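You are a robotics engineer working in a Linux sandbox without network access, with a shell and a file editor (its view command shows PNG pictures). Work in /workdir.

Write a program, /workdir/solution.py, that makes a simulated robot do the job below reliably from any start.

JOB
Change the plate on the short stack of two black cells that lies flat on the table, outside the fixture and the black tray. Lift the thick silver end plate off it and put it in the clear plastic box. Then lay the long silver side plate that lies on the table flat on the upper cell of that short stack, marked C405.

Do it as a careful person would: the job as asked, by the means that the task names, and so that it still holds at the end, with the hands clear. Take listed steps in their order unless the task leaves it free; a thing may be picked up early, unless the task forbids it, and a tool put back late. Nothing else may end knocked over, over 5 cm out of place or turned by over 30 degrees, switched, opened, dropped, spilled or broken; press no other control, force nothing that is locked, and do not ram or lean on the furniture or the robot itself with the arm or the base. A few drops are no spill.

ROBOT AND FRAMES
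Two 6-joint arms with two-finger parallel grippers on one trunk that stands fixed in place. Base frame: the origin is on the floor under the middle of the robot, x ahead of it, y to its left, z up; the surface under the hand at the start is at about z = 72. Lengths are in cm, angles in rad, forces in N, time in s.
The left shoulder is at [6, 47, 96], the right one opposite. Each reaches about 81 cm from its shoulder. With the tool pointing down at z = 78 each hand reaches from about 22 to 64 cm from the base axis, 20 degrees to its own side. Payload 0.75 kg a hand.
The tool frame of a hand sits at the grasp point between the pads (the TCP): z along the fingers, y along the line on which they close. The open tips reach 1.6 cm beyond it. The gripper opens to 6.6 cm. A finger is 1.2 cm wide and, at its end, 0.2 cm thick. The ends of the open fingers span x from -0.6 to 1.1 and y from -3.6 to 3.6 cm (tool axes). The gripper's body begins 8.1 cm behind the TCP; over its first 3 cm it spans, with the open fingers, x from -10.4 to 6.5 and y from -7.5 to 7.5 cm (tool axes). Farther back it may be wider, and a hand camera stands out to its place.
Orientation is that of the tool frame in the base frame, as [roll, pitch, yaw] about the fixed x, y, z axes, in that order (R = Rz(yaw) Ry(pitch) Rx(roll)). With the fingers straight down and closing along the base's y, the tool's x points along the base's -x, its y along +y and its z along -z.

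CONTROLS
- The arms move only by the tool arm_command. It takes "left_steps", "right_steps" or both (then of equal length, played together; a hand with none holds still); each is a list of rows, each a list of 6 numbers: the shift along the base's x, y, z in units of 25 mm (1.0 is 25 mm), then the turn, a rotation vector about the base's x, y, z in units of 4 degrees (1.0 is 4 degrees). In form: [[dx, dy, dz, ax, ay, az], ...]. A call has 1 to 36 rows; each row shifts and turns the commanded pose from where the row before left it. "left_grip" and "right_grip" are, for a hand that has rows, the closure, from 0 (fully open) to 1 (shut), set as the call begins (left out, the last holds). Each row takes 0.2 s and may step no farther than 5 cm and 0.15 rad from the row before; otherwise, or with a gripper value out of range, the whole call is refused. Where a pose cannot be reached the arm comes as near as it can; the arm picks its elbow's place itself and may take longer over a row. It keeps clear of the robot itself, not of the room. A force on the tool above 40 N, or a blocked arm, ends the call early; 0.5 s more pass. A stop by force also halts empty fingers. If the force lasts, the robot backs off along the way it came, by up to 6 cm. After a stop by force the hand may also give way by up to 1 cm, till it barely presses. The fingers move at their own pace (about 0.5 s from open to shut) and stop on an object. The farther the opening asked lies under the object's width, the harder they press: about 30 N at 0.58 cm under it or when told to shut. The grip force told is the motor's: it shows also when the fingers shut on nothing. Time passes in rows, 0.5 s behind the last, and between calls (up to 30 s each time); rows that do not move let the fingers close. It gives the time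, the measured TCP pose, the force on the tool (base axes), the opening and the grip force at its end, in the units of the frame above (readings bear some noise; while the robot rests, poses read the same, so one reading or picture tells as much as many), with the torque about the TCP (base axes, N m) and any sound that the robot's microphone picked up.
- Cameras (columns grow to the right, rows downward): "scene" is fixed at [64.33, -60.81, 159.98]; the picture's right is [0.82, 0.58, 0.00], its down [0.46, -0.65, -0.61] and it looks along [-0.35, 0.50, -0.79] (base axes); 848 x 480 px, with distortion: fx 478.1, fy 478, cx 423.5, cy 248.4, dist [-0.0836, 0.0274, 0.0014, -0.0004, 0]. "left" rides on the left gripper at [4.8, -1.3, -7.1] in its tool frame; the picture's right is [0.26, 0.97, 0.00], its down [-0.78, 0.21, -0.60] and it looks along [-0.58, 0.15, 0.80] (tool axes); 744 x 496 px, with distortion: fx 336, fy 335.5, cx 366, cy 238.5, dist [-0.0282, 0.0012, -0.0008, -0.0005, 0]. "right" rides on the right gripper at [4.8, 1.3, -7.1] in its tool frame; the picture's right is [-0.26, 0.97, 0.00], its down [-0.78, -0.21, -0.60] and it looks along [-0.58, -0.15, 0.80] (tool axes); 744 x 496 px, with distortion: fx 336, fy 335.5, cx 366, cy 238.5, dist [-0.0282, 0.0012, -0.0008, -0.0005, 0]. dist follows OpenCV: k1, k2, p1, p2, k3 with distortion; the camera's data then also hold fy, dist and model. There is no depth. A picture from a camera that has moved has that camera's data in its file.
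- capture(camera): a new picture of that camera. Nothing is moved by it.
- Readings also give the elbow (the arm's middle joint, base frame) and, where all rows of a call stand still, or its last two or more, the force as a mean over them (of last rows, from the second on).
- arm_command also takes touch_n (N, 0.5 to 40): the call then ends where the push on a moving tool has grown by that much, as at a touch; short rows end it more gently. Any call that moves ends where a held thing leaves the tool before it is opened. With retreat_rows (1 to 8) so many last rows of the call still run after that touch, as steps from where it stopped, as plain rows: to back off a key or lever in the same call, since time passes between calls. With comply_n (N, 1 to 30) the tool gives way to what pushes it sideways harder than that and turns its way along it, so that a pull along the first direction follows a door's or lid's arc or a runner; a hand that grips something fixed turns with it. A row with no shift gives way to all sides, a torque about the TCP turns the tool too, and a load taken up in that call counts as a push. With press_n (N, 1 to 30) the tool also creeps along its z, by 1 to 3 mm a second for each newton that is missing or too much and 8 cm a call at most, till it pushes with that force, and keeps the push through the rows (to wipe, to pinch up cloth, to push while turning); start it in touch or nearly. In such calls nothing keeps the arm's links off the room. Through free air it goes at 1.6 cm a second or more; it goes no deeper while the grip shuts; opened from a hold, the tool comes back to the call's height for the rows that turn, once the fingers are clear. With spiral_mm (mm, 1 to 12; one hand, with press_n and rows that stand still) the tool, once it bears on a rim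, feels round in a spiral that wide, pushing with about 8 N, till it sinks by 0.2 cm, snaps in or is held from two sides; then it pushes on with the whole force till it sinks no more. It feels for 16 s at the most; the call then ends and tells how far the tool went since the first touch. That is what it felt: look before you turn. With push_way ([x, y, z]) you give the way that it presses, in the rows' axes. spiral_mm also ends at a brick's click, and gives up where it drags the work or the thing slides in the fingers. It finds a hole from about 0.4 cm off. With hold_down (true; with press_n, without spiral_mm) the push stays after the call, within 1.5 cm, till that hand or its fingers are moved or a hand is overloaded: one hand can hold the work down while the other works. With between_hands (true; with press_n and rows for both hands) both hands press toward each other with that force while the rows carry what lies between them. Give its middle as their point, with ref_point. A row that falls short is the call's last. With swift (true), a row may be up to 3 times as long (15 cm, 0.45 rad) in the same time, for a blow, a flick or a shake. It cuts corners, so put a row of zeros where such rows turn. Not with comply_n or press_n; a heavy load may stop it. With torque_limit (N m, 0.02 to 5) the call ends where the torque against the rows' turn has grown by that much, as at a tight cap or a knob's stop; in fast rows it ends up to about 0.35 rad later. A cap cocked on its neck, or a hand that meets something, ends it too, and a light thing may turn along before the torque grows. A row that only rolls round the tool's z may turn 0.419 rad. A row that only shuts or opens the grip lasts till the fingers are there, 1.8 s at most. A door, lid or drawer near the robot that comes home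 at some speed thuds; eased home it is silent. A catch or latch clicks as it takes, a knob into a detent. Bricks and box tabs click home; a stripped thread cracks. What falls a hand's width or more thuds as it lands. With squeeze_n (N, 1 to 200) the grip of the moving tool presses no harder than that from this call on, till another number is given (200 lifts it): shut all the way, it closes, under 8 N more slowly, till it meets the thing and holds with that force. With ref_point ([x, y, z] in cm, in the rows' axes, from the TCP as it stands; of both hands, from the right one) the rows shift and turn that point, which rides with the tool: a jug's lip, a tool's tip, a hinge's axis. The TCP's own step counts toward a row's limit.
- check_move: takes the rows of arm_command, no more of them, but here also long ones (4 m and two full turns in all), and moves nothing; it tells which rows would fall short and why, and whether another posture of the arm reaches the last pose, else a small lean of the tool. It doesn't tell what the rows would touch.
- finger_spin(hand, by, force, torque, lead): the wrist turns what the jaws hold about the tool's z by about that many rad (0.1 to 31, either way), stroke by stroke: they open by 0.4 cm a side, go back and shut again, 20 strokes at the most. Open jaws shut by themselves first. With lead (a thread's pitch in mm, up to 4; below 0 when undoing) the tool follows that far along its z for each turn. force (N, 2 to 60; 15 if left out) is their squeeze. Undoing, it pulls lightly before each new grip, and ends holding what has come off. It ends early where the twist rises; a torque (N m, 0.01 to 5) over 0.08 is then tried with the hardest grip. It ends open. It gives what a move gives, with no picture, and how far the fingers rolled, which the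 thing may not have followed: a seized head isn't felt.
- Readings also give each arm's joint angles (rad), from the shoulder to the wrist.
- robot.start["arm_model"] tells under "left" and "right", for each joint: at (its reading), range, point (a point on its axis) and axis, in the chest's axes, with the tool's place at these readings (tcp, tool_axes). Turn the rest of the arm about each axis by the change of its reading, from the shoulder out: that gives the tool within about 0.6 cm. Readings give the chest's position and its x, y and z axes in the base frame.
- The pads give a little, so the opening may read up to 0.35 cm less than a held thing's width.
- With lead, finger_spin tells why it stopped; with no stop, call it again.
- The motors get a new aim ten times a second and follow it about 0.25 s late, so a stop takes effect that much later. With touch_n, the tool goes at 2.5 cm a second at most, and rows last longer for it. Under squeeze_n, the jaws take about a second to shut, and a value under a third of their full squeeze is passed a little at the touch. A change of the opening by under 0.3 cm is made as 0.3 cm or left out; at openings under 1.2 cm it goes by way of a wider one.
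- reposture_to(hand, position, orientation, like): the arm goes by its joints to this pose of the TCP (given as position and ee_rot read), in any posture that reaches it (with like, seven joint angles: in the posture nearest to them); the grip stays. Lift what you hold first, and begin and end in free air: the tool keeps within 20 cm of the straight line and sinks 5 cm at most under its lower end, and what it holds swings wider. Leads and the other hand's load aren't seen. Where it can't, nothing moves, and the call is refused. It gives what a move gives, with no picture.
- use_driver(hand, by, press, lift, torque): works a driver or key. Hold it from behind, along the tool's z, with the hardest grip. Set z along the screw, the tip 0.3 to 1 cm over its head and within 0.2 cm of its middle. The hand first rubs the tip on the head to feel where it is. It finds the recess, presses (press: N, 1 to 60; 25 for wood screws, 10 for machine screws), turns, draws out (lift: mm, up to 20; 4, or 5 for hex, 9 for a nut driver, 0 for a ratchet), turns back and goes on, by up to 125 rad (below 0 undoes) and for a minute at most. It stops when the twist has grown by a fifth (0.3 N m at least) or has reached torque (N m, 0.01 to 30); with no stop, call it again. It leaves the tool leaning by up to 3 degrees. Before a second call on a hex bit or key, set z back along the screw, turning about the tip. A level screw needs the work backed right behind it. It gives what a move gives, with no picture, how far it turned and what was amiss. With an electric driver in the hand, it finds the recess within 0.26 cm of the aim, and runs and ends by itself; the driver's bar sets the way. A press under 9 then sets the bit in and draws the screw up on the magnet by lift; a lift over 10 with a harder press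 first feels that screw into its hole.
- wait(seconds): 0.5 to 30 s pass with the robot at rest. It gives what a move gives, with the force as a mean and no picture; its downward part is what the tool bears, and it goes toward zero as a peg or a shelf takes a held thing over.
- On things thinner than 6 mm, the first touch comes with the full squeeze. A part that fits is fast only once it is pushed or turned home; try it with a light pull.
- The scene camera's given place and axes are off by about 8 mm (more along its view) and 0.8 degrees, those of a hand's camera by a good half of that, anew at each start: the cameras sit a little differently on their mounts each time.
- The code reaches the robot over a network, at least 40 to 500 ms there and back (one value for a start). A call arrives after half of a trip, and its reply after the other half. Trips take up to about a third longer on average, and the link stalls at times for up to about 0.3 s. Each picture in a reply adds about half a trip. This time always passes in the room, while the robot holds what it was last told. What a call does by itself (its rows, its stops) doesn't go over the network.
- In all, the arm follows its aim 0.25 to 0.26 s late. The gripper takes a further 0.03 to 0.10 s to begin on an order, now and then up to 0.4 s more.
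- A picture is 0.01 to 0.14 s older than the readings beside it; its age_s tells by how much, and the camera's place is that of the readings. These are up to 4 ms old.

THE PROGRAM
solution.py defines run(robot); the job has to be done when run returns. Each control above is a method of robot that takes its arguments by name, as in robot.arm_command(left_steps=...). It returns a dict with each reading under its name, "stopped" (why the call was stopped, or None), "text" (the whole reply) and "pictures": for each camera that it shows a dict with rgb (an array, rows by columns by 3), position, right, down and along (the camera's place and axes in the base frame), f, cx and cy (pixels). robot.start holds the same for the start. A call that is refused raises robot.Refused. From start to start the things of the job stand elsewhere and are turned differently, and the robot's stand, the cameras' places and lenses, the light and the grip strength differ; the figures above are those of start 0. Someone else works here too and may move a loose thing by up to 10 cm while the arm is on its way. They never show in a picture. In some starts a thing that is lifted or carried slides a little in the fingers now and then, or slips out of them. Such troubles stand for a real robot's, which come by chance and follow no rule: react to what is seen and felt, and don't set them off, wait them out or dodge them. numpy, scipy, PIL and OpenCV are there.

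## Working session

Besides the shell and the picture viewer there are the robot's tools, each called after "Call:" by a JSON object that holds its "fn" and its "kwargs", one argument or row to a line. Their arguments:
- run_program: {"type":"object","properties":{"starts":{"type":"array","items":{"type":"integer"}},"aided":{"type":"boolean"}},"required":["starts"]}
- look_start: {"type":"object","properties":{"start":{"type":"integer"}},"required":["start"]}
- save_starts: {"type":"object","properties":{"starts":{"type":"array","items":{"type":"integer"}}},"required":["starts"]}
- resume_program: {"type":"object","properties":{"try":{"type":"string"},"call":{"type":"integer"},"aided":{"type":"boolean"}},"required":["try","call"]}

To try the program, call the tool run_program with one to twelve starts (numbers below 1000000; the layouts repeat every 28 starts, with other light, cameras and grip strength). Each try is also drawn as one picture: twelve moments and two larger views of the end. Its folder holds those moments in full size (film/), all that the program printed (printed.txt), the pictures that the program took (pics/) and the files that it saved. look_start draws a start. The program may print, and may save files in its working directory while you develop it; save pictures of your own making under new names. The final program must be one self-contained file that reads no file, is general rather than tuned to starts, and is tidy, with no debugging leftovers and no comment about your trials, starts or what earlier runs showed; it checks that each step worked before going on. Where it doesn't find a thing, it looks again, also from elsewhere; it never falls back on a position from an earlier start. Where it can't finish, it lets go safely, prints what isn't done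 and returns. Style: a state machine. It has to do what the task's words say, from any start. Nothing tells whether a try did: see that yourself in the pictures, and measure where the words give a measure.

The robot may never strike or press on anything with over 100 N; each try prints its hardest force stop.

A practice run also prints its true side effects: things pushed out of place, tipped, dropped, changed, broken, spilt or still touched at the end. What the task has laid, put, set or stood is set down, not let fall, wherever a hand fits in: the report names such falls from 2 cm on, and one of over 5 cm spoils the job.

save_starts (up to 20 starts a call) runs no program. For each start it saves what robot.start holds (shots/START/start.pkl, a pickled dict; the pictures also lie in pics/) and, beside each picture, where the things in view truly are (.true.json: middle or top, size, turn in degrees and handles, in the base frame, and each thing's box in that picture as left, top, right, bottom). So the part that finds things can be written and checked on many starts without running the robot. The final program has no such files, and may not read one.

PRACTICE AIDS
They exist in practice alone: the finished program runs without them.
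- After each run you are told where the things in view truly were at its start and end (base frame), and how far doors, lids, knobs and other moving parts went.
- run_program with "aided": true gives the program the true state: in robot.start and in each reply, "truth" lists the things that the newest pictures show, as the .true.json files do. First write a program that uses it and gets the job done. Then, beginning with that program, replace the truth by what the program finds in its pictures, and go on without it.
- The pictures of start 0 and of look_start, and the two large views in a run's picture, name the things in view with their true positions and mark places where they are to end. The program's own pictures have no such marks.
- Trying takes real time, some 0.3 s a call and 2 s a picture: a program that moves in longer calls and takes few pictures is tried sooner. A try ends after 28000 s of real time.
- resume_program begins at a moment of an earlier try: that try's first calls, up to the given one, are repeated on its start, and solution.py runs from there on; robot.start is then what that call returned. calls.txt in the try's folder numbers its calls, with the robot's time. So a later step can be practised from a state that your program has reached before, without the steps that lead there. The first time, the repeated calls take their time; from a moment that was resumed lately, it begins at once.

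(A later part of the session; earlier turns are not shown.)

```bash
cd /workdir && ls && cat build.sh && wc -l src/*.py dev/*.py && cat src/a_head.py src/b_shapes.py
```

```text
build.sh
crop.py
dev
mont.py
pics
runs
shots
solution.py
src
start0
tab.py
view
#!/bin/sh
cd /workdir
if [ "$1" = final ]; then cat src/*.py > solution.py; else cat src/*.py dev/diag.py > solution.py; fi
python3 -c "import solution" && wc -l solution.py
   66 src/a_head.py
   82 src/b_shapes.py
  209 src/c_vision.py
  182 src/d_arm.py
  174 src/e_plan.py
  311 src/f_job.py
    7 dev/a1.py
   10 dev/a2.py
    3 dev/an1.py
   80 dev/diag.py
   40 dev/ex1.py
   28 dev/ex2.py
   28 dev/ex3.py
   18 dev/ex4.py
   32 dev/ex5.py
   47 dev/hx.py
   69 dev/kin.py
   25 dev/lib.py
   36 dev/p1.py
   42 dev/rp.py
   17 dev/t1.py
   32 dev/t2.py
    8 dev/t3.py
    9 dev/t4.py
    8 dev/t5.py
   27 dev/tools.py
  260 dev/vis.py
 1850 total
"""Change the plate on the short stack of cells.

The end plate is pinched by a rib and set down in the clear box; the side plate is then pinched by a
flange and laid on the upper cell. Parts are found by fitting their edges to the pictures, and each
move is planned against what was seen. Lengths are in cm, angles in rad, all in the base frame.

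A hand's pose is [x, y, z, heading, lean, roll]: the place of the fingertips, the way they point seen
from above, how far they lean that way from straight down, and their sideways tilt.
"""
import copy
import itertools
import math
from collections import namedtuple

import cv2
import numpy as np
from scipy.spatial.transform import Rotation

DEG = math.pi / 180
TABLE = 72.0


class Setback(Exception):
    """A step didn't work; the job goes on from a fresh look."""


# ---------------------------------------------------------------- geometry

def rot(vector):
    return cv2.Rodrigues(np.array(vector, float))[0]


def rz(angle):
    return rot([0, 0, angle])


def wrap(angle, period=2 * math.pi):
    return (angle + period / 2) % period - period / 2


def unit(angle):
    """Level unit vectors at these angles from the base's x."""
    return np.stack([np.cos(angle), np.sin(angle), np.zeros_like(angle)], -1)


def turned(points, angle):
    """Points turned about the vertical."""
    x, y, z, c, s = np.broadcast_arrays(points[..., 0], points[..., 1], points[..., 2], np.cos(angle), np.sin(angle))
    return np.stack([c * x - s * y, s * x + c * y, z], -1)


def dot(a, b):
    return np.einsum("...i,...i", a, b)


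def length(vectors):
    return np.sqrt(dot(vectors, vectors))


def grid(*axes):
    return np.array(list(itertools.product(*axes)), float)


def raised(pose, height):
    return pose + np.array([0, 0, height, 0, 0, 0])

# ---------------------------------------------------------------- shapes

def line(a, b, step, facing=(0, 0, 0)):
    """Samples of a straight edge: point, tangent, and the side it is seen from (zero: any)."""
    a, b = np.array(a, float), np.array(b, float)
    length = np.linalg.norm(b - a)
    n = max(2, round(length / step))
    return [np.r_[a + (b - a) * (i + 0.5) / n, (b - a) / length, facing] for i in range(n)]


def arc(centre, radius, first, last, n):
    angles = first + (last - first) * (np.arange(n) + 0.5) / n
    return [np.r_[np.add(centre, [radius * math.cos(a), radius * math.sin(a), 0]),
                  -math.sin(a), math.cos(a), 0, 0, 0, 0] for a in angles]


def along(half, y, z, step, outer=False):
    """A pair of lengthwise edges at +y and -y."""
    return [e for s in (1, -1) for e in line([-half, s * y, z], [half, s * y, z], step, (0, s * outer, 0))]


def across(x, half, z, step, outer=False):
    """A pair of crosswise edges at +x and -x."""
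    return [e for s in (1, -1) for e in line([s * x, -half, z], [s * x, half, z], step, (s * outer, 0, 0))]


def rounded(x, y, z, radius, step):
    edges = along(x - radius, y, z, step) + across(x, y - radius, z, step)
    for k, (sx, sy) in enumerate([(1, 1), (-1, 1), (-1, -1), (1, -1)]):
        centre = [sx * (x - radius), sy * (y - radius), z]
        edges += arc(centre, radius, k * math.pi / 2, (k + 1) * math.pi / 2, 5)
    return edges


class Shape:
    """A part's size and visible edges; the origin is the middle of its underside, x its long axis."""

    def __init__(self, name, size, edges):
        self.name = name
        self.size = np.array(size)
        self.points, self.tangents, self.facing = np.split(np.array(edges), 3, axis=1)
        self.corners = np.array([[x, y, z] for x in (-0.5, 0.5) for y in (-0.5, 0.5) for z in (0, 1)]) * size


END_PLATE = Shape("end plate", (18.2, 11.8, 2.0),
                  along(9.0, 5.8, 2.0, 0.9) + along(7.5, 5.25, 2.0, 1.2) + along(7.5, 0.27, 2.0, 1.0)
                  + across(9.08, 5.7, 2.0, 0.7) + across(7.6, 5.3, 2.0, 0.9)
                  + across(2.78, 5.1, 1.95, 1.0) + across(2.42, 5.1, 1.95, 1.0)
                  + along(9.0, 5.9, 0.0, 1.5, True) + across(9.1, 5.7, 0.0, 1.2, True))
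SIDE_PLATE = Shape("side plate", (29.0, 10.8, 1.6),
                   along(14.5, 5.32, 1.6, 0.9) + along(14.5, 5.32, 0.1, 1.2) + across(14.5, 5.2, 0.1, 0.5)
                   + [e for x in (-12.6, -4.55, 4.55, 12.6) for y in (-3.0, 3.0)
                      for e in arc([x, y, 0.15], 0.47, 0, 2 * math.pi, 8)])
STACK = Shape("stack", (18.2, 11.8, 9.0),
              along(9.0, 5.9, 9.0, 0.6) + across(9.1, 5.8, 9.0, 0.5)
              + along(9.0, 5.9, 0.0, 0.9, True) + across(9.1, 5.8, 0.0, 0.8, True))
BOX = Shape("box", (32.1, 24.1, 16.2),
            rounded(15.95, 11.95, 15.8, 5.0, 1.0) + rounded(14.8, 10.8, 16.0, 3.9, 1.0)
            + rounded(13.1, 9.1, 0.2, 3.3, 1.2))


class Thing:
    """A shape at a pose in the base frame."""

    def __init__(self, shape, position, R):
        self.shape, self.position, self.R = shape, np.array(position, float), R

    @property
    def yaw(self):
        return math.atan2(self.R[1, 0], self.R[0, 0])

    @property
    def tilt(self):
        return math.acos(min(1.0, self.R[2, 2]))

    def world(self, local):
        return np.asarray(local) @ self.R.T + self.position

    def local(self, world):
        return (np.asarray(world) - self.position) @ self.R
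```

```bash
cd /workdir && cat src/c_vision.py src/d_arm.py
```

```text
# ---------------------------------------------------------------- vision

class Camera:
    """A camera's lens and pose; `pivot` is the point about which its pose may be turned wrongly."""

    def __init__(self, lens, position, R, pivot):
        self.lens, self.position, self.R, self.pivot = lens, position, R, pivot

    def turned(self, turn):
        return Camera(self.lens, self.pivot + turn @ (self.position - self.pivot), self.R @ turn.T, self.pivot)

    def project(self, points):
        fx, fy, cx, cy, k1, k2, p1, p2, k3 = self.lens
        q = (points - self.position) @ self.R.T
        depth = np.maximum(q[..., 2], 0.3)
        x, y = q[..., 0] / depth, q[..., 1] / depth
        r2 = np.minimum(x * x + y * y, 3.0)
        gain = 1 + r2 * (k1 + r2 * (k2 + r2 * k3))
        u = x * gain + 2 * p1 * x * y + p2 * (r2 + 2 * np.minimum(x * x, 3.0))
        v = y * gain + 2 * p2 * x * y + p1 * (r2 + 2 * np.minimum(y * y, 3.0))
        return np.stack([fx * u + cx, fy * v + cy], -1)


def blur(image, sigma):
    return cv2.GaussianBlur(image, (0, 0), sigma)


def edge_field(image, free):
    """Edge direction (as a doubled angle) times a contrast-free strength, per pixel."""
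    smooth = blur(image, 0.8)
    gx, gy = cv2.Sobel(smooth, cv2.CV_32F, 1, 0), cv2.Sobel(smooth, cv2.CV_32F, 0, 1)
    xx, yy, xy = (gx * gx).sum(2), (gy * gy).sum(2), (gx * gy).sum(2)
    energy = xx + yy
    noise = np.percentile(energy[free], 30) if free.any() else 0.0
    field = np.dstack([xx - yy, 2 * xy]) / (0.5 * energy + blur(energy, 2.0) + 6 * noise + 4)[..., None]
    return (field * free[..., None]).astype(np.float32)


class View:
    """One picture, with the parts of it that are hidden."""

    def __init__(self, picture, pivot=None):
        position = np.array(picture["position"], float)
        lens = [picture["f"], picture.get("fy", picture["f"]), picture["cx"], picture["cy"],
                *picture.get("dist", [0] * 5)]
        R = Rotation.from_matrix([picture["right"], picture["down"], picture["along"]]).as_matrix()
        self.camera = Camera(lens, position, R, position if pivot is None else pivot)
        self.rgb = picture["rgb"]
        self.image = self.rgb.astype(np.float32) @ np.array(
            [[0.33, 0.25], [0.34, 0.0], [0.33, -0.25]], np.float32)
        self.free = np.zeros(self.rgb.shape[:2], np.uint8)
        self.free[3:-3, 3:-3] = 1

    def without(self, bodies, margin=3):
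        """A copy in which whatever lies behind the given convex bodies is hidden."""
        view = copy.copy(self)
        view.free = self.free.copy()
        for body in bodies:
            hull = cv2.convexHull(np.clip(self.camera.project(body), -9000, 9000).astype(np.int32))
            cv2.fillConvexPoly(view.free, hull, 0)
            cv2.polylines(view.free, [hull], True, 0, 2 * margin)
        return view

    def flat_field(self, camera, xs, ys, z):
        """The edge field of the picture laid out on a level plane."""
        grid = np.stack(np.broadcast_arrays(xs[None, :], ys[:, None], z), -1)
        pixels = camera.project(grid).astype(np.float32)
        free = cv2.remap(self.free, pixels, None, cv2.INTER_NEAREST) > 0
        return edge_field(cv2.remap(self.image, pixels, None, cv2.INTER_LINEAR), free)


def seen_edges(thing, camera):
    shape = thing.shape
    keep = np.einsum("ij,ij->i", thing.local(camera.position) - shape.points, shape.facing) >= 0
    return shape.points[keep], shape.tangents[keep]


def sweep(view, camera, shape, area, z, yaws, count):
    """The best few level poses of a shape with its middle in an area (x0, x1, y0, y1), with their scores."""
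    cell = 0.5
    pad = math.ceil(np.linalg.norm(shape.size[:2]) / 2 / cell) + 1
    nx, ny = round((area[1] - area[0]) / cell) + 1, round((area[3] - area[2]) / cell) + 1
    xs = area[0] + (np.arange(2 * (nx + 2 * pad)) / 2 - pad) * cell
    ys = area[2] + (np.arange(2 * (ny + 2 * pad)) / 2 - pad) * cell
    layers = {}
    best, best_yaw = np.full((ny, nx), -1.0), np.zeros((ny, nx))
    for yaw in yaws:
        middle = Thing(shape, [(area[0] + area[1]) / 2, (area[2] + area[3]) / 2, z], rz(yaw))
        points, tangents = seen_edges(middle, camera)
        offsets = np.round((points @ middle.R.T)[:, :2] / cell).astype(int) + pad
        angles = np.round(2 * (np.arctan2(tangents[:, 1], tangents[:, 0]) + yaw) % (2 * math.pi), 2)
        total, maps = np.zeros((ny, nx), np.float32), {}
        for (i, j), height, angle in zip(offsets, np.round(points[:, 2] / 0.8) * 0.8, angles):
            if height not in layers:
                layers[height] = blur(view.flat_field(camera, xs, ys, z + height), 1.3)[::2, ::2]
            if (height, angle) not in maps:
                field = layers[height]
                maps[height, angle] = -math.cos(angle) * field[..., 0] - math.sin(angle) * field[..., 1]
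            total += maps[height, angle][j:j + ny, i:i + nx]
        total /= len(points)
        best_yaw[total > best] = yaw
        best = np.maximum(best, total)
    found = []
    for _ in range(count):
        j, i = np.unravel_index(best.argmax(), best.shape)
        found.append((best[j, i], Thing(shape, [area[0] + i * cell, area[2] + j * cell, z], rz(best_yaw[j, i]))))
        best[max(0, j - 3):j + 4, max(0, i - 3):i + 4] = -1
    return found


class Matcher:
    """Fits a thing's pose and the camera's turn to the edges of one picture.

    The nine unknowns are the thing's shift and turn and the camera's turn, all in base axes.
    """

    def __init__(self, view):
        self.view = view
        field = edge_field(view.image, view.free > 0)
        self.fields = {s: blur(field, s) for s in (0.7, 1.5, 3.0, 5.0)}
        self.rng = np.random.default_rng(0)

    def pose(self, base, x):
        return (Thing(base.shape, base.position + x[:3], rot(x[3:6]) @ base.R),
                self.view.camera.turned(rot(x[6:])))

    def linearise(self, base, x):
        thing, camera = self.pose(base, x)
        points, tangents = seen_edges(thing, camera)
        pixels = camera.project(thing.world(points))
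        way = camera.project(thing.world(points + 0.05 * tangents)) - pixels
        angle = np.arctan2(way[:, 1], way[:, 0]) + math.pi / 2
        slopes = []
        for step in np.eye(9) * 1e-4:
            moved, turned = self.pose(base, x + step)
            slopes.append((turned.project(moved.world(points)) - pixels) / 1e-4)
        return pixels, angle, np.array(slopes)

    def response(self, sigma, pixels, angle):
        field = cv2.remap(self.fields[sigma], pixels.astype(np.float32), None, cv2.INTER_LINEAR)
        return field[..., 0] * np.cos(2 * angle) + field[..., 1] * np.sin(2 * angle)

    def visible(self, pixels):
        return cv2.remap(self.view.free, pixels[None].astype(np.float32), None, cv2.INTER_NEAREST)[0] > 0

    def refine(self, base, x, spread, sigmas):
        """Climb from x to the best match; `spread` is how far each unknown is expected from zero."""
        for sigma in sigmas:
            pixels, angle, slopes = self.linearise(base, x)
            seen = self.visible(pixels)
            if seen.sum() < 20:
                return x, -1.0
            normal = (slopes[..., 0] * np.cos(angle) + slopes[..., 1] * np.sin(angle))[:, seen]
            stiffness = normal @ normal.T / seen.sum()
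            step = np.zeros(9)
            for reach in np.array([1.0, 0.8, 0.6, 0.45, 0.3, 0.2]) * (sigma + 0.5):
                cloud = np.linalg.cholesky(np.linalg.inv(stiffness / reach ** 2 + np.diag(6 / spread ** 2)))
                steps = step + self.rng.normal(size=(160, 9)) @ cloud.T
                moved = pixels + (steps @ slopes.reshape(9, -1)).reshape(len(steps), -1, 2)
                scores = self.response(sigma, moved, angle).sum(1) / seen.sum() * math.sqrt(sigma + 0.3)
                scores -= 0.004 * (((x + steps) / spread) ** 2).sum(1)
                step = steps[np.argsort(scores)[-12:]].mean(0)
            x = x + step
        pixels, angle, _ = self.linearise(base, x)
        return x, self.response(0.7, pixels[None], angle).mean() / max(self.visible(pixels).mean(), 0.4)


Match = namedtuple("Match", "thing turn quality")


def fit(view, guesses, slack):
    """The best match that can be reached from guesses (thing, camera's tilt); the camera may be tilted by slack."""
    matcher, matches = Matcher(view), []
    spread = np.array([3, 3, 0.5, 1e-4, 1e-4, 0.15, slack + 1e-4, slack + 1e-4, 1e-4])
    for guess, tilt in guesses:
        x, quality = matcher.refine(guess, np.r_[np.zeros(6), tilt], spread, (5.0, 3.0, 3.0, 1.5, 1.5, 0.7, 0.7) if slack else (1.5, 0.7, 0.7))
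        thing = matcher.pose(guess, x)[0]
        thing.position[2] = guess.position[2]
        matches.append(Match(thing, rot(x[6:]), quality))
    return max(matches, key=lambda match: match.quality)


def search(view, shape, area, levels, yaws, slack):
    """The best match of a shape that lies level in an area, at one of the given heights."""
    tilts = grid((-1, 0, 1), (-1, 0, 1), [0]) * slack if slack else np.zeros((1, 3))
    found = [(score, thing, tilt) for tilt in tilts for z in levels
             for score, thing in sweep(view, view.camera.turned(rot(tilt)), shape, area, z, yaws, 1 if slack else 4)]
    return fit(view, [guess[1:] for guess in sorted(found, key=lambda guess: -guess[0])[:4]], slack)


def around(thing, distance):
    x, y, _ = thing.position
    return x - distance, x + distance, y - distance, y + distance


def red_button(view, area, z):
    """Where a round red button lies in an area, if one is seen there."""
    cell = 0.25
    xs, ys = np.arange(area[0], area[1], cell), np.arange(area[2], area[3], cell)
    pixels = view.camera.project(np.stack(np.broadcast_arrays(xs[None, :], ys[:, None], z), -1)).astype(np.float32)
    r, g, b = cv2.remap(view.rgb, pixels, None, cv2.INTER_LINEAR).astype(float).transpose(2, 0, 1)
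    red = (r > 1.5 * np.maximum(g, b) + 10) & (abs(g - b) < 0.25 * r)
    _, _, stats, centres = cv2.connectedComponentsWithStats(red.astype(np.uint8))
    for (_, _, width, height, count), (i, j) in sorted(zip(stats[1:], centres[1:]), key=lambda blob: -blob[0][4]):
        if 4 < count * cell ** 2 < 30 and max(width, height) * cell < 8:
            return np.array([area[0] + i * cell, area[2] + j * cell, z])
    return None


# ---------------------------------------------------------------- arms

TIP = np.array([0.9, 0.0, 1.6])
DOWN = np.diag([-1.0, 1.0, -1.0])
FINGER = np.array([[-0.1, 0.0, 1.7], [1.1, 0.0, 1.7], [-0.1, 0.25, 1.7], [1.1, 0.25, 1.7],
                   [-2.7, 0.5, -4.3], [2.9, 0.5, -4.3], [-2.7, 2.8, -4.3], [2.9, 2.8, -4.3],
                   [2.7, 0.4, -3.2], [2.7, 2.6, -3.2], [-2.0, 0.7, -7.0], [2.0, 0.7, -7.0], [2.0, 2.8, -7.0]])
HAND = np.array(  # balls (x, y, z, radius) in the tool frame: fingers, camera, rail, motor, bracket, wrist
    [[0, y, -2.2, 1.2] for y in (-3, 3)] + [[x, y, -4.6, 1.4] for x in (-1.5, 1.5) for y in (-3.4, 3.4)]
    + [[5.3, y, -7.8, 1.2] for y in (-1.3, 1.3)]
    + [[x, y, -8.2, 1.2] for x in (-0.8, 0.8) for y in (-6.3, -3.5, 3.5, 6.3)] + [[-1.5, 0, -11, 3]]
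    + [[x, y, -11.2, 2.3] for x in (-7.5, -10.2) for y in (-1.1, 1.1)] + [[0, 0, z, 4.2] for z in (-15.5, -18, -21)])
LIMB_RADIUS = 3.3
FULL_OPENING = 6.6
EMPTY = 0.07  # shut fingers read less than this with nothing between them
MAX_REACH = 58.4

Posture = namedtuple("Posture", "elbow wrist bearing reach shoulder_lift forearm_roll wrist_bend hand_roll")


def orientation(poses):
    """The tool's axes at hand poses."""
    heading, lean, roll = poses[..., 3], poses[..., 4, None], poses[..., 5, None]
    ahead, left, up = unit(heading), unit(heading + math.pi / 2), np.array([0, 0, 1.0])
    down = np.sin(lean) * ahead - np.cos(lean) * up
    return np.stack([-np.cos(lean) * ahead - np.sin(lean) * up, np.cos(roll) * left - np.sin(roll) * down,
                     np.sin(roll) * left + np.cos(roll) * down], -1)


class Arm:
    """One arm: where it is, which poses it can take, and its moves."""

    def __init__(self, robot, side):
        self.robot, self.side = robot, side
        self.outward = 1 if side == "left" else -1
        model = robot.start["arm_model"][side]
        _, shoulder, _, elbow, _, wrist, _ = np.array(model["point"])
        self.shoulder = shoulder + robot.start["chest position"]
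        self.upper, self.fore, self.hand = length(np.array([elbow - shoulder, wrist - elbow, model["tcp"] - wrist]))
        self.twist = np.eye(3)  # how the hand is really turned from its reading, in tool axes
        self.closure, self.loaded = 0.0, False
        self.read(robot.start)

    def read(self, reply):
        self.tcp = np.array(reply[self.side + "_position"])
        self.R_read = Rotation.from_euler("xyz", reply[self.side + "_ee_rot"]).as_matrix()
        self.opening = reply[self.side + "_grip_width"]

    @property
    def R(self):
        return self.R_read @ self.twist

    @property
    def pose(self):
        return np.r_[self.tcp + self.R @ TIP, Rotation.from_matrix(self.R @ DOWN).as_euler("ZYX") * [1, -1, 1]]

    def posture(self, poses):
        R = orientation(poses)
        R_read = R @ self.twist.T
        fingers, closing = R_read[..., 2], R_read[..., 1]
        wrist = poses[..., :3] - R @ TIP - self.hand * fingers
        span = wrist - self.shoulder
        reach, bearing = length(span), np.arctan2(span[..., 1], span[..., 0])
        fold = (self.upper ** 2 + reach ** 2 - self.fore ** 2) / (2 * self.upper * reach)
        lift = np.arcsin(span[..., 2] / reach) + np.arccos(np.clip(fold, -1, 1))
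        elbow = self.shoulder + self.upper * turned(unit(lift)[..., [0, 2, 1]], bearing)
        forearm = (wrist - elbow) / length(wrist - elbow)[..., None]
        left = unit(bearing + math.pi / 2)
        hinge = np.cross(forearm, fingers)
        return Posture(elbow, wrist, bearing, reach, lift,
                       np.arctan2(dot(fingers, left), dot(fingers, np.cross(left, forearm))),
                       np.arctan2(length(hinge), dot(forearm, fingers)),
                       np.arctan2(dot(np.cross(hinge, closing), fingers), dot(hinge, closing)))

    def ease(self, poses):
        """How far each joint is from its limit: 0 at the limit, 1 or more with room to spare."""
        p = self.posture(poses)
        return np.stack([(MAX_REACH - p.reach) / 2.5, (p.reach - 19) / 5, (p.shoulder_lift - 11 * DEG) / (5 * DEG),
                         (p.wrist_bend - 14 * DEG) / (12 * DEG), (121 * DEG - p.wrist_bend) / (8 * DEG),
                         (160 * DEG - abs(p.forearm_roll)) / (25 * DEG), (168 * DEG - abs(p.hand_roll)) / (12 * DEG),
                         (115 * DEG - abs(p.bearing)) / (15 * DEG)], -1)

    def balls(self, poses):
        """Centres and radii of balls that cover the hand and the forearm."""
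        R, p = orientation(poses), self.posture(poses)
        hand = poses[..., None, :3] + (HAND[:, :3] - TIP) @ np.swapaxes(R, -1, -2)
        limb = p.wrist[..., None, :] + np.linspace(0.15, 1, 7)[:, None] * (p.elbow - p.wrist)[..., None, :]
        return np.concatenate([hand, limb], -2), np.r_[HAND[:, 3], [LIMB_RADIUS] * 7]

    def fingers(self):
        """The two fingers as convex bodies in the base frame."""
        return [(FINGER + [0, self.opening / 2, 0]) * [1, s, 1] @ self.R.T + self.tcp for s in (1, -1)]

    def bodies(self):
        """Convex bodies that cover the whole arm."""
        centres, radii = self.balls(self.pose)
        corners = grid((-1, 1), (-1, 1), (-1, 1)) * 0.85
        upper_arm = np.r_[centres[-1] + 4 * corners, self.shoulder + 4 * corners]
        return [c + r * corners for c, r in zip(centres, radii)] + [upper_arm] + self.fingers()

    def within_reach(self, pose, spare=1.0):
        """The pose, drawn level toward the shoulder as far as is needed to reach it."""
        p = self.posture(pose)
        height = p.wrist[2] - self.shoulder[2]
        excess = length(p.wrist[:2] - self.shoulder[:2]) - math.sqrt((MAX_REACH - spare) ** 2 - height ** 2)
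        return pose - np.r_[max(excess, 0) * unit(p.bearing), 0, 0, 0]

    def blend(self, first, last, shares):
        """Poses part of the way from one to another: the wrist goes straight and the hand is never wound up."""
        ends = np.array([first, last])
        p = self.posture(ends)
        ends[:, 3] = p.bearing + wrap(ends[:, 3] - p.bearing)
        poses = ends[0] + shares * (ends[1] - ends[0])
        poses[:, :3] += p.wrist[0] + shares * (p.wrist[1] - p.wrist[0]) - self.posture(poses).wrist
        return poses

    def between(self, first, last, step=3.0):
        """Poses from one to another, at most a step apart, that start and end gently."""
        rough = self.blend(first, last, np.linspace(0, 1, 5)[:, None])
        size = length(np.diff(rough * [1, 1, 1, 28, 28, 28], axis=0)).sum()
        shares = np.linspace(0, 1, max(1, math.ceil(1.5 * size / step)) + 1)[:, None]
        return self.blend(first, last, shares * shares * (3 - 2 * shares))

    def send(self, rows):
        """Play rows; tells why the robot stopped them, if it did."""
        for i in range(0, len(rows), 36):
            try:
                reply = self.robot.arm_command(**{self.side + "_steps": rows[i:i + 36].tolist(), self.side + "_grip": self.closure})
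            except self.robot.Refused as refusal:
                raise Setback(f"a move was refused: {refusal}")
            self.read(reply)
            if self.loaded and self.opening < EMPTY:
                self.loaded = False
                raise Setback("the part slipped out of the fingers")
            if reply["stopped"]:
                return reply["stopped"]
        return None

    def follow(self, *stops):
        """Go through poses, starting from the measured one, so that the joints' sag is made up for."""
        for _ in range(3):
            way = [self.pose, *stops]
            poses = np.concatenate([way[:1]] + [self.between(a, b, 2.2 if self.loaded else 3.5)[1:] for a, b in zip(way, way[1:])])
            R = orientation(poses)
            shifts = np.diff(poses[:, :3] - R @ TIP, axis=0)
            turns = Rotation.from_matrix(R[1:] @ np.swapaxes(R[:-1], 1, 2)).as_rotvec()
            stopped = self.send(np.c_[shifts / 2.5, turns / (4 * DEG)])
            if not stopped:
                return
        raise Setback(f"the {self.side} arm was stopped: {stopped}")

    def move(self, pose, tolerance=1.0):
        """Go to a pose and correct until the hand is there; being a little high does no harm."""
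        for _ in range(6):
            self.follow(pose)
            error = self.pose - pose
            error[3] = wrap(error[3])
            if length(error[:2]) < tolerance and -0.4 - tolerance / 2 < error[2] < 1 + 2 * tolerance \
                    and length(error[3:]) < (1 + 3 * tolerance) * DEG:
                return

    def lower(self, pose, push):
        """Go down toward a pose until the hand bears on something; tells how far above it that was."""
        sinking, lost = False, 0.0
        for _ in range(20):
            before = self.pose
            step = np.clip(before[2] - pose[2] - 1.0, 0.7, 2.5)
            aim = before if sinking and lost else pose
            self.follow(np.r_[aim[:2], before[2] - step, aim[3:]])
            sunk, above = before[2] - self.pose[2], self.pose[2] - pose[2]
            sinking = sinking or sunk > step / 2
            lost = 0.0 if sunk > step / 2 else lost + step - sunk
            if above < -1.2 or lost > (push if above < 0.6 else 2.0 if sinking else 3.5):
                break
        return above

    def grip(self, opening):
        """Set the fingers' opening and wait for them."""
        self.loaded = False
        self.closure = 1 - opening / FULL_OPENING
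        self.send(np.zeros((4, 6)))
```

```bash
cd /workdir && cat src/e_plan.py
```

```text
# ---------------------------------------------------------------- planning

def outside(a, b):
    """The signed distance from a corner region, given the distances beyond its two sides."""
    return np.sqrt(np.maximum(a, 0) ** 2 + np.maximum(b, 0) ** 2) + np.minimum(np.maximum(a, b), 0)


def beyond(points, centre, half, yaw):
    """How far points lie outside a level rectangle, seen from above."""
    x, y, c, s = points[..., 0] - centre[0], points[..., 1] - centre[1], math.cos(yaw), math.sin(yaw)
    return outside(abs(c * x + s * y) - half[0], abs(c * y - s * x) - half[1])


class Block(namedtuple("Block", "centre half top yaw")):
    """An upright solid, from the floor to its top."""

    def gap(self, points):
        return outside(beyond(points, self.centre, self.half, self.yaw), points[..., 2] - self.top)


class Walls(namedtuple("Walls", "centre top yaw")):
    """The sloping walls and the rim of the box."""

    def gap(self, points):
        depth = self.top - points[..., 2]
        out = beyond(points, self.centre, (10.7, 6.7), self.yaw) - np.interp(depth, [0, 16], [4.1, 2.3])
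        return outside(np.maximum(-out, out - np.interp(depth, [1.7, 3.2], [1.2, 0.15])), -depth)


def obstacle_of(thing):
    top = thing.position[2] + thing.shape.size[2]
    if thing.shape is BOX:
        return Walls(thing.position, top, thing.yaw)
    return Block(thing.position, thing.shape.size / 2, top, thing.yaw)


TABLE_TOP = Block((0, 0), (200, 200), TABLE, 0)
PLATFORM = Block((0, 0), (19, 62), 83.5, 0)
TRUNK = Block((-3, 0), (5, 5), 200, 0)

Grip = namedtuple("Grip", "x y z heading lean cost droop")
Leg = namedtuple("Leg", "arm grip pick place final cost")


def end_plate_grips():
    """Pinches of the middle rib, which balance the plate, and of a cross rib, which reach farther."""
    middle = [Grip(0.4 * math.cos(heading), 0, 0.5, heading, lean * DEG, (lean / 45) ** 4, 0)
              for heading, lean in grid((0, math.pi), range(5, 40, 5))]
    cross = [Grip(x, -1.6 * math.sin(heading), 0.5, heading, lean * DEG, 1 + (lean / 50) ** 4, 2)
             for x, heading, lean in grid((-2.6, 2.6), (-math.pi / 2, math.pi / 2), (20, 30, 35, 40, 45))]
    return Grip(*np.array(middle + cross).T)


def side_plate_grips():
    """Pinches of either flange, at its middle or a little short of it."""
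    return Grip(*np.array([
        Grip((0.4 - short) * math.cos(heading), y, 0.15, heading, lean * DEG, (lean / 60) ** 4 + (short / 3) ** 2, short / 2)
        for y, heading, lean, short in grid((-5.3, 5.3), (0, math.pi), (0, 15, 25, 35, 40, 45), (0, 2, 3, 4))]).T)


GRIPS = {END_PLATE: end_plate_grips(), SIDE_PLATE: side_plate_grips()}
SLEWS = {END_PLATE: np.arange(-20, 21, 5) * DEG, SIDE_PLATE: np.zeros(1)}  # turns that the closing fingers take up


def hand_poses(spots, grip):
    """The hand's poses for a part at spots (x, y, z, yaw), one row a spot and one column a grip."""
    yaw = spots[:, 3:4]
    tips = spots[:, None, :3] + turned(np.stack(np.atleast_1d(grip.x, grip.y, grip.z), -1), yaw)
    return np.concatenate([tips, np.stack(np.broadcast_arrays(yaw + grip.heading, grip.lean, 0.0), -1)], -1)


def outline(shape):
    """Points round the underside of a part."""
    steps = np.linspace(-0.5, 0.5, 9)
    return np.r_[grid(steps, (-0.5, 0.5), [0]), grid((-0.5, 0.5), steps[2:-2:2], [0])] * shape.size


def load_of(shape, grip):
    """The outline of a held part, from the fingertips, with x along the hand's heading."""
    return turned(outline(shape) - [grip.x, grip.y, grip.z + grip.droop], -grip.heading)


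def spot_of(thing):
    return np.r_[thing.position, thing.yaw]


def penalty(margins):
    """Zero where all margins are 1 or more, growing toward 0, and endless below it."""
    return np.where(margins.min(-1) < 0, np.inf, (np.clip(1 - margins, 0, 1) ** 2).sum(-1))


class Room:
    """The obstacles that an arm has to keep clear of."""

    def __init__(self, obstacles):
        self.obstacles = obstacles

    def gap(self, points):
        return np.min([obstacle.gap(points) for obstacle in self.obstacles], 0)

    def hand_gap(self, arm, poses):
        centres, radii = arm.balls(poses)
        return (self.gap(centres) - radii).min(-1)

    def pose_cost(self, arm, poses):
        cost = 2 * penalty(arm.ease(poses))
        able = np.isfinite(cost)
        if able.any():
            cost[able] += 4 * penalty((self.hand_gap(arm, poses[able])[:, None] - 0.9) / 1.6)
        return cost

    def spot_cost(self, shape, spots):
        """The cost of setting a part down at spots, by the room left round it."""
        points = spots[:, None, :3] + turned(outline(shape), spots[:, 3:4]) + [0, 0, 1]
        beside = [np.where(obstacle.top > spots[:, 2:3] + 0.5, obstacle.gap(points), 9) for obstacle in self.obstacles]
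        return 3 * penalty((np.min(beside, (0, 2))[:, None] - 0.8) / 2.2)

    def way_cost(self, arm, stops, load):
        """The cost of going through these poses, and whether it is safe."""
        poses = np.concatenate([arm.between(a, b) for a, b in zip(stops, stops[1:])])
        steps = np.r_[0, length(np.diff(poses * [1, 1, 1, 8, 8, 8], axis=0))]
        ease, gaps = arm.ease(poses), self.hand_gap(arm, poses)
        if load is not None:
            gaps = np.minimum(gaps, self.gap(poses[:, None, :3] + turned(load, poses[:, 3:4])).min(-1))
        away = length(poses[:, None, :3] - poses[[0, -1], :3])
        spare = min((gaps - np.minimum(1.5, (gaps[[0, -1]] - 0.5 + 0.05 * away).min(-1))).min(),
                    3 * (ease - np.minimum(0, ease[0] - 0.1)).min())
        crowding = np.maximum(1 - gaps / 4.5, 0) ** 2 + 0.3 * (np.maximum(1 - ease / 0.7, 0) ** 2).sum(1)
        return steps @ (0.03 + crowding) + 20 * max(-spare, 0), spare >= 0

    def route(self, arm, first, last, load=None):
        """The stops on a clear way up, across and down from one pose to another, or None."""
        def stops(climb, x1, y1, x2, y2, x, y, turn, straighten):
            height = max(first[2], last[2]) + climb
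            up = arm.within_reach(np.r_[first[:2] + [x1, y1], height, first[3:]])
            over = arm.within_reach(np.r_[last[:2] + [x2, y2], height, last[3:]])
            middle = arm.blend(up, over, np.array([[0.5]]))[0]
            bend = np.array([x, y, 0, turn, -straighten * middle[4], 0])
            way = [first, up] + [arm.within_reach(middle + bend)] * bool(bend.any()) + [over]
            return [a for a, b in zip(way, way[1:] + [last]) if abs(a - b).max() > 0.01] + [last]

        choices = [(0, 2, 4, 6, 9, 12, 15, 18)] + [(0, -4, -2, 2, 4)] * 4 + [(0, -7, 7)] * 2 + [(0, -0.7, 0.7), (0, 1)]
        best = [0] * len(choices)
        cost, safe = self.way_cost(arm, stops(*best), load)
        for i in list(range(len(choices))) * 2:
            for value in choices[i]:
                trial = best[:i] + [value] + best[i + 1:]
                if trial != best and (result := self.way_cost(arm, stops(*trial), load))[0] < cost - 0.02:
                    best, (cost, safe) = trial, result
        return stops(*best)[1:] if safe else None


def legs(rooms, part, goals, stages):
    """Ways to pick a part up and set it down at a goal, or at a stage on the way to one; best first.

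    Goals and stages are rows of (x, y, z, yaw, cost); `rooms` gives each arm's obstacles.
    """
    grips, slews, spots = GRIPS[part.shape], SLEWS[part.shape], np.r_[goals, stages]
    places, onward = {}, np.full(len(stages), np.inf)
    for arm, room in rooms.items():
        places[arm] = room.pose_cost(arm, hand_poses(spots, grips)) + room.spot_cost(part.shape, spots)[:, None]
        finish = (places[arm][:len(goals)] + goals[:, 4:]).min(0)
        onward = np.minimum(onward, (places[arm][len(goals):] + grips.cost + finish).min(1))
    later = spots[:, 4] + np.r_[np.zeros(len(goals)), onward]
    found = []
    for arm, room in rooms.items():
        picks = hand_poses(spot_of(part)[None], grips) + slews[:, None, None] * np.eye(6)[3]
        costs = room.pose_cost(arm, picks) + (slews[:, None] / (17 * DEG)) ** 2 + grips.cost
        total = costs.min(0) + places[arm] + later[:, None]
        for g, grip in enumerate(itertools.starmap(Grip, zip(*grips))):
            found += [Leg(arm, grip, picks[costs[:, g].argmin(), g], hand_poses(spots[[s]], grip)[0, 0], s < len(goals), total[s, g])
                      for s in np.argsort(total[:, g])[:3] if np.isfinite(total[s, g])]
    return sorted(found, key=lambda leg: leg.cost)
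```

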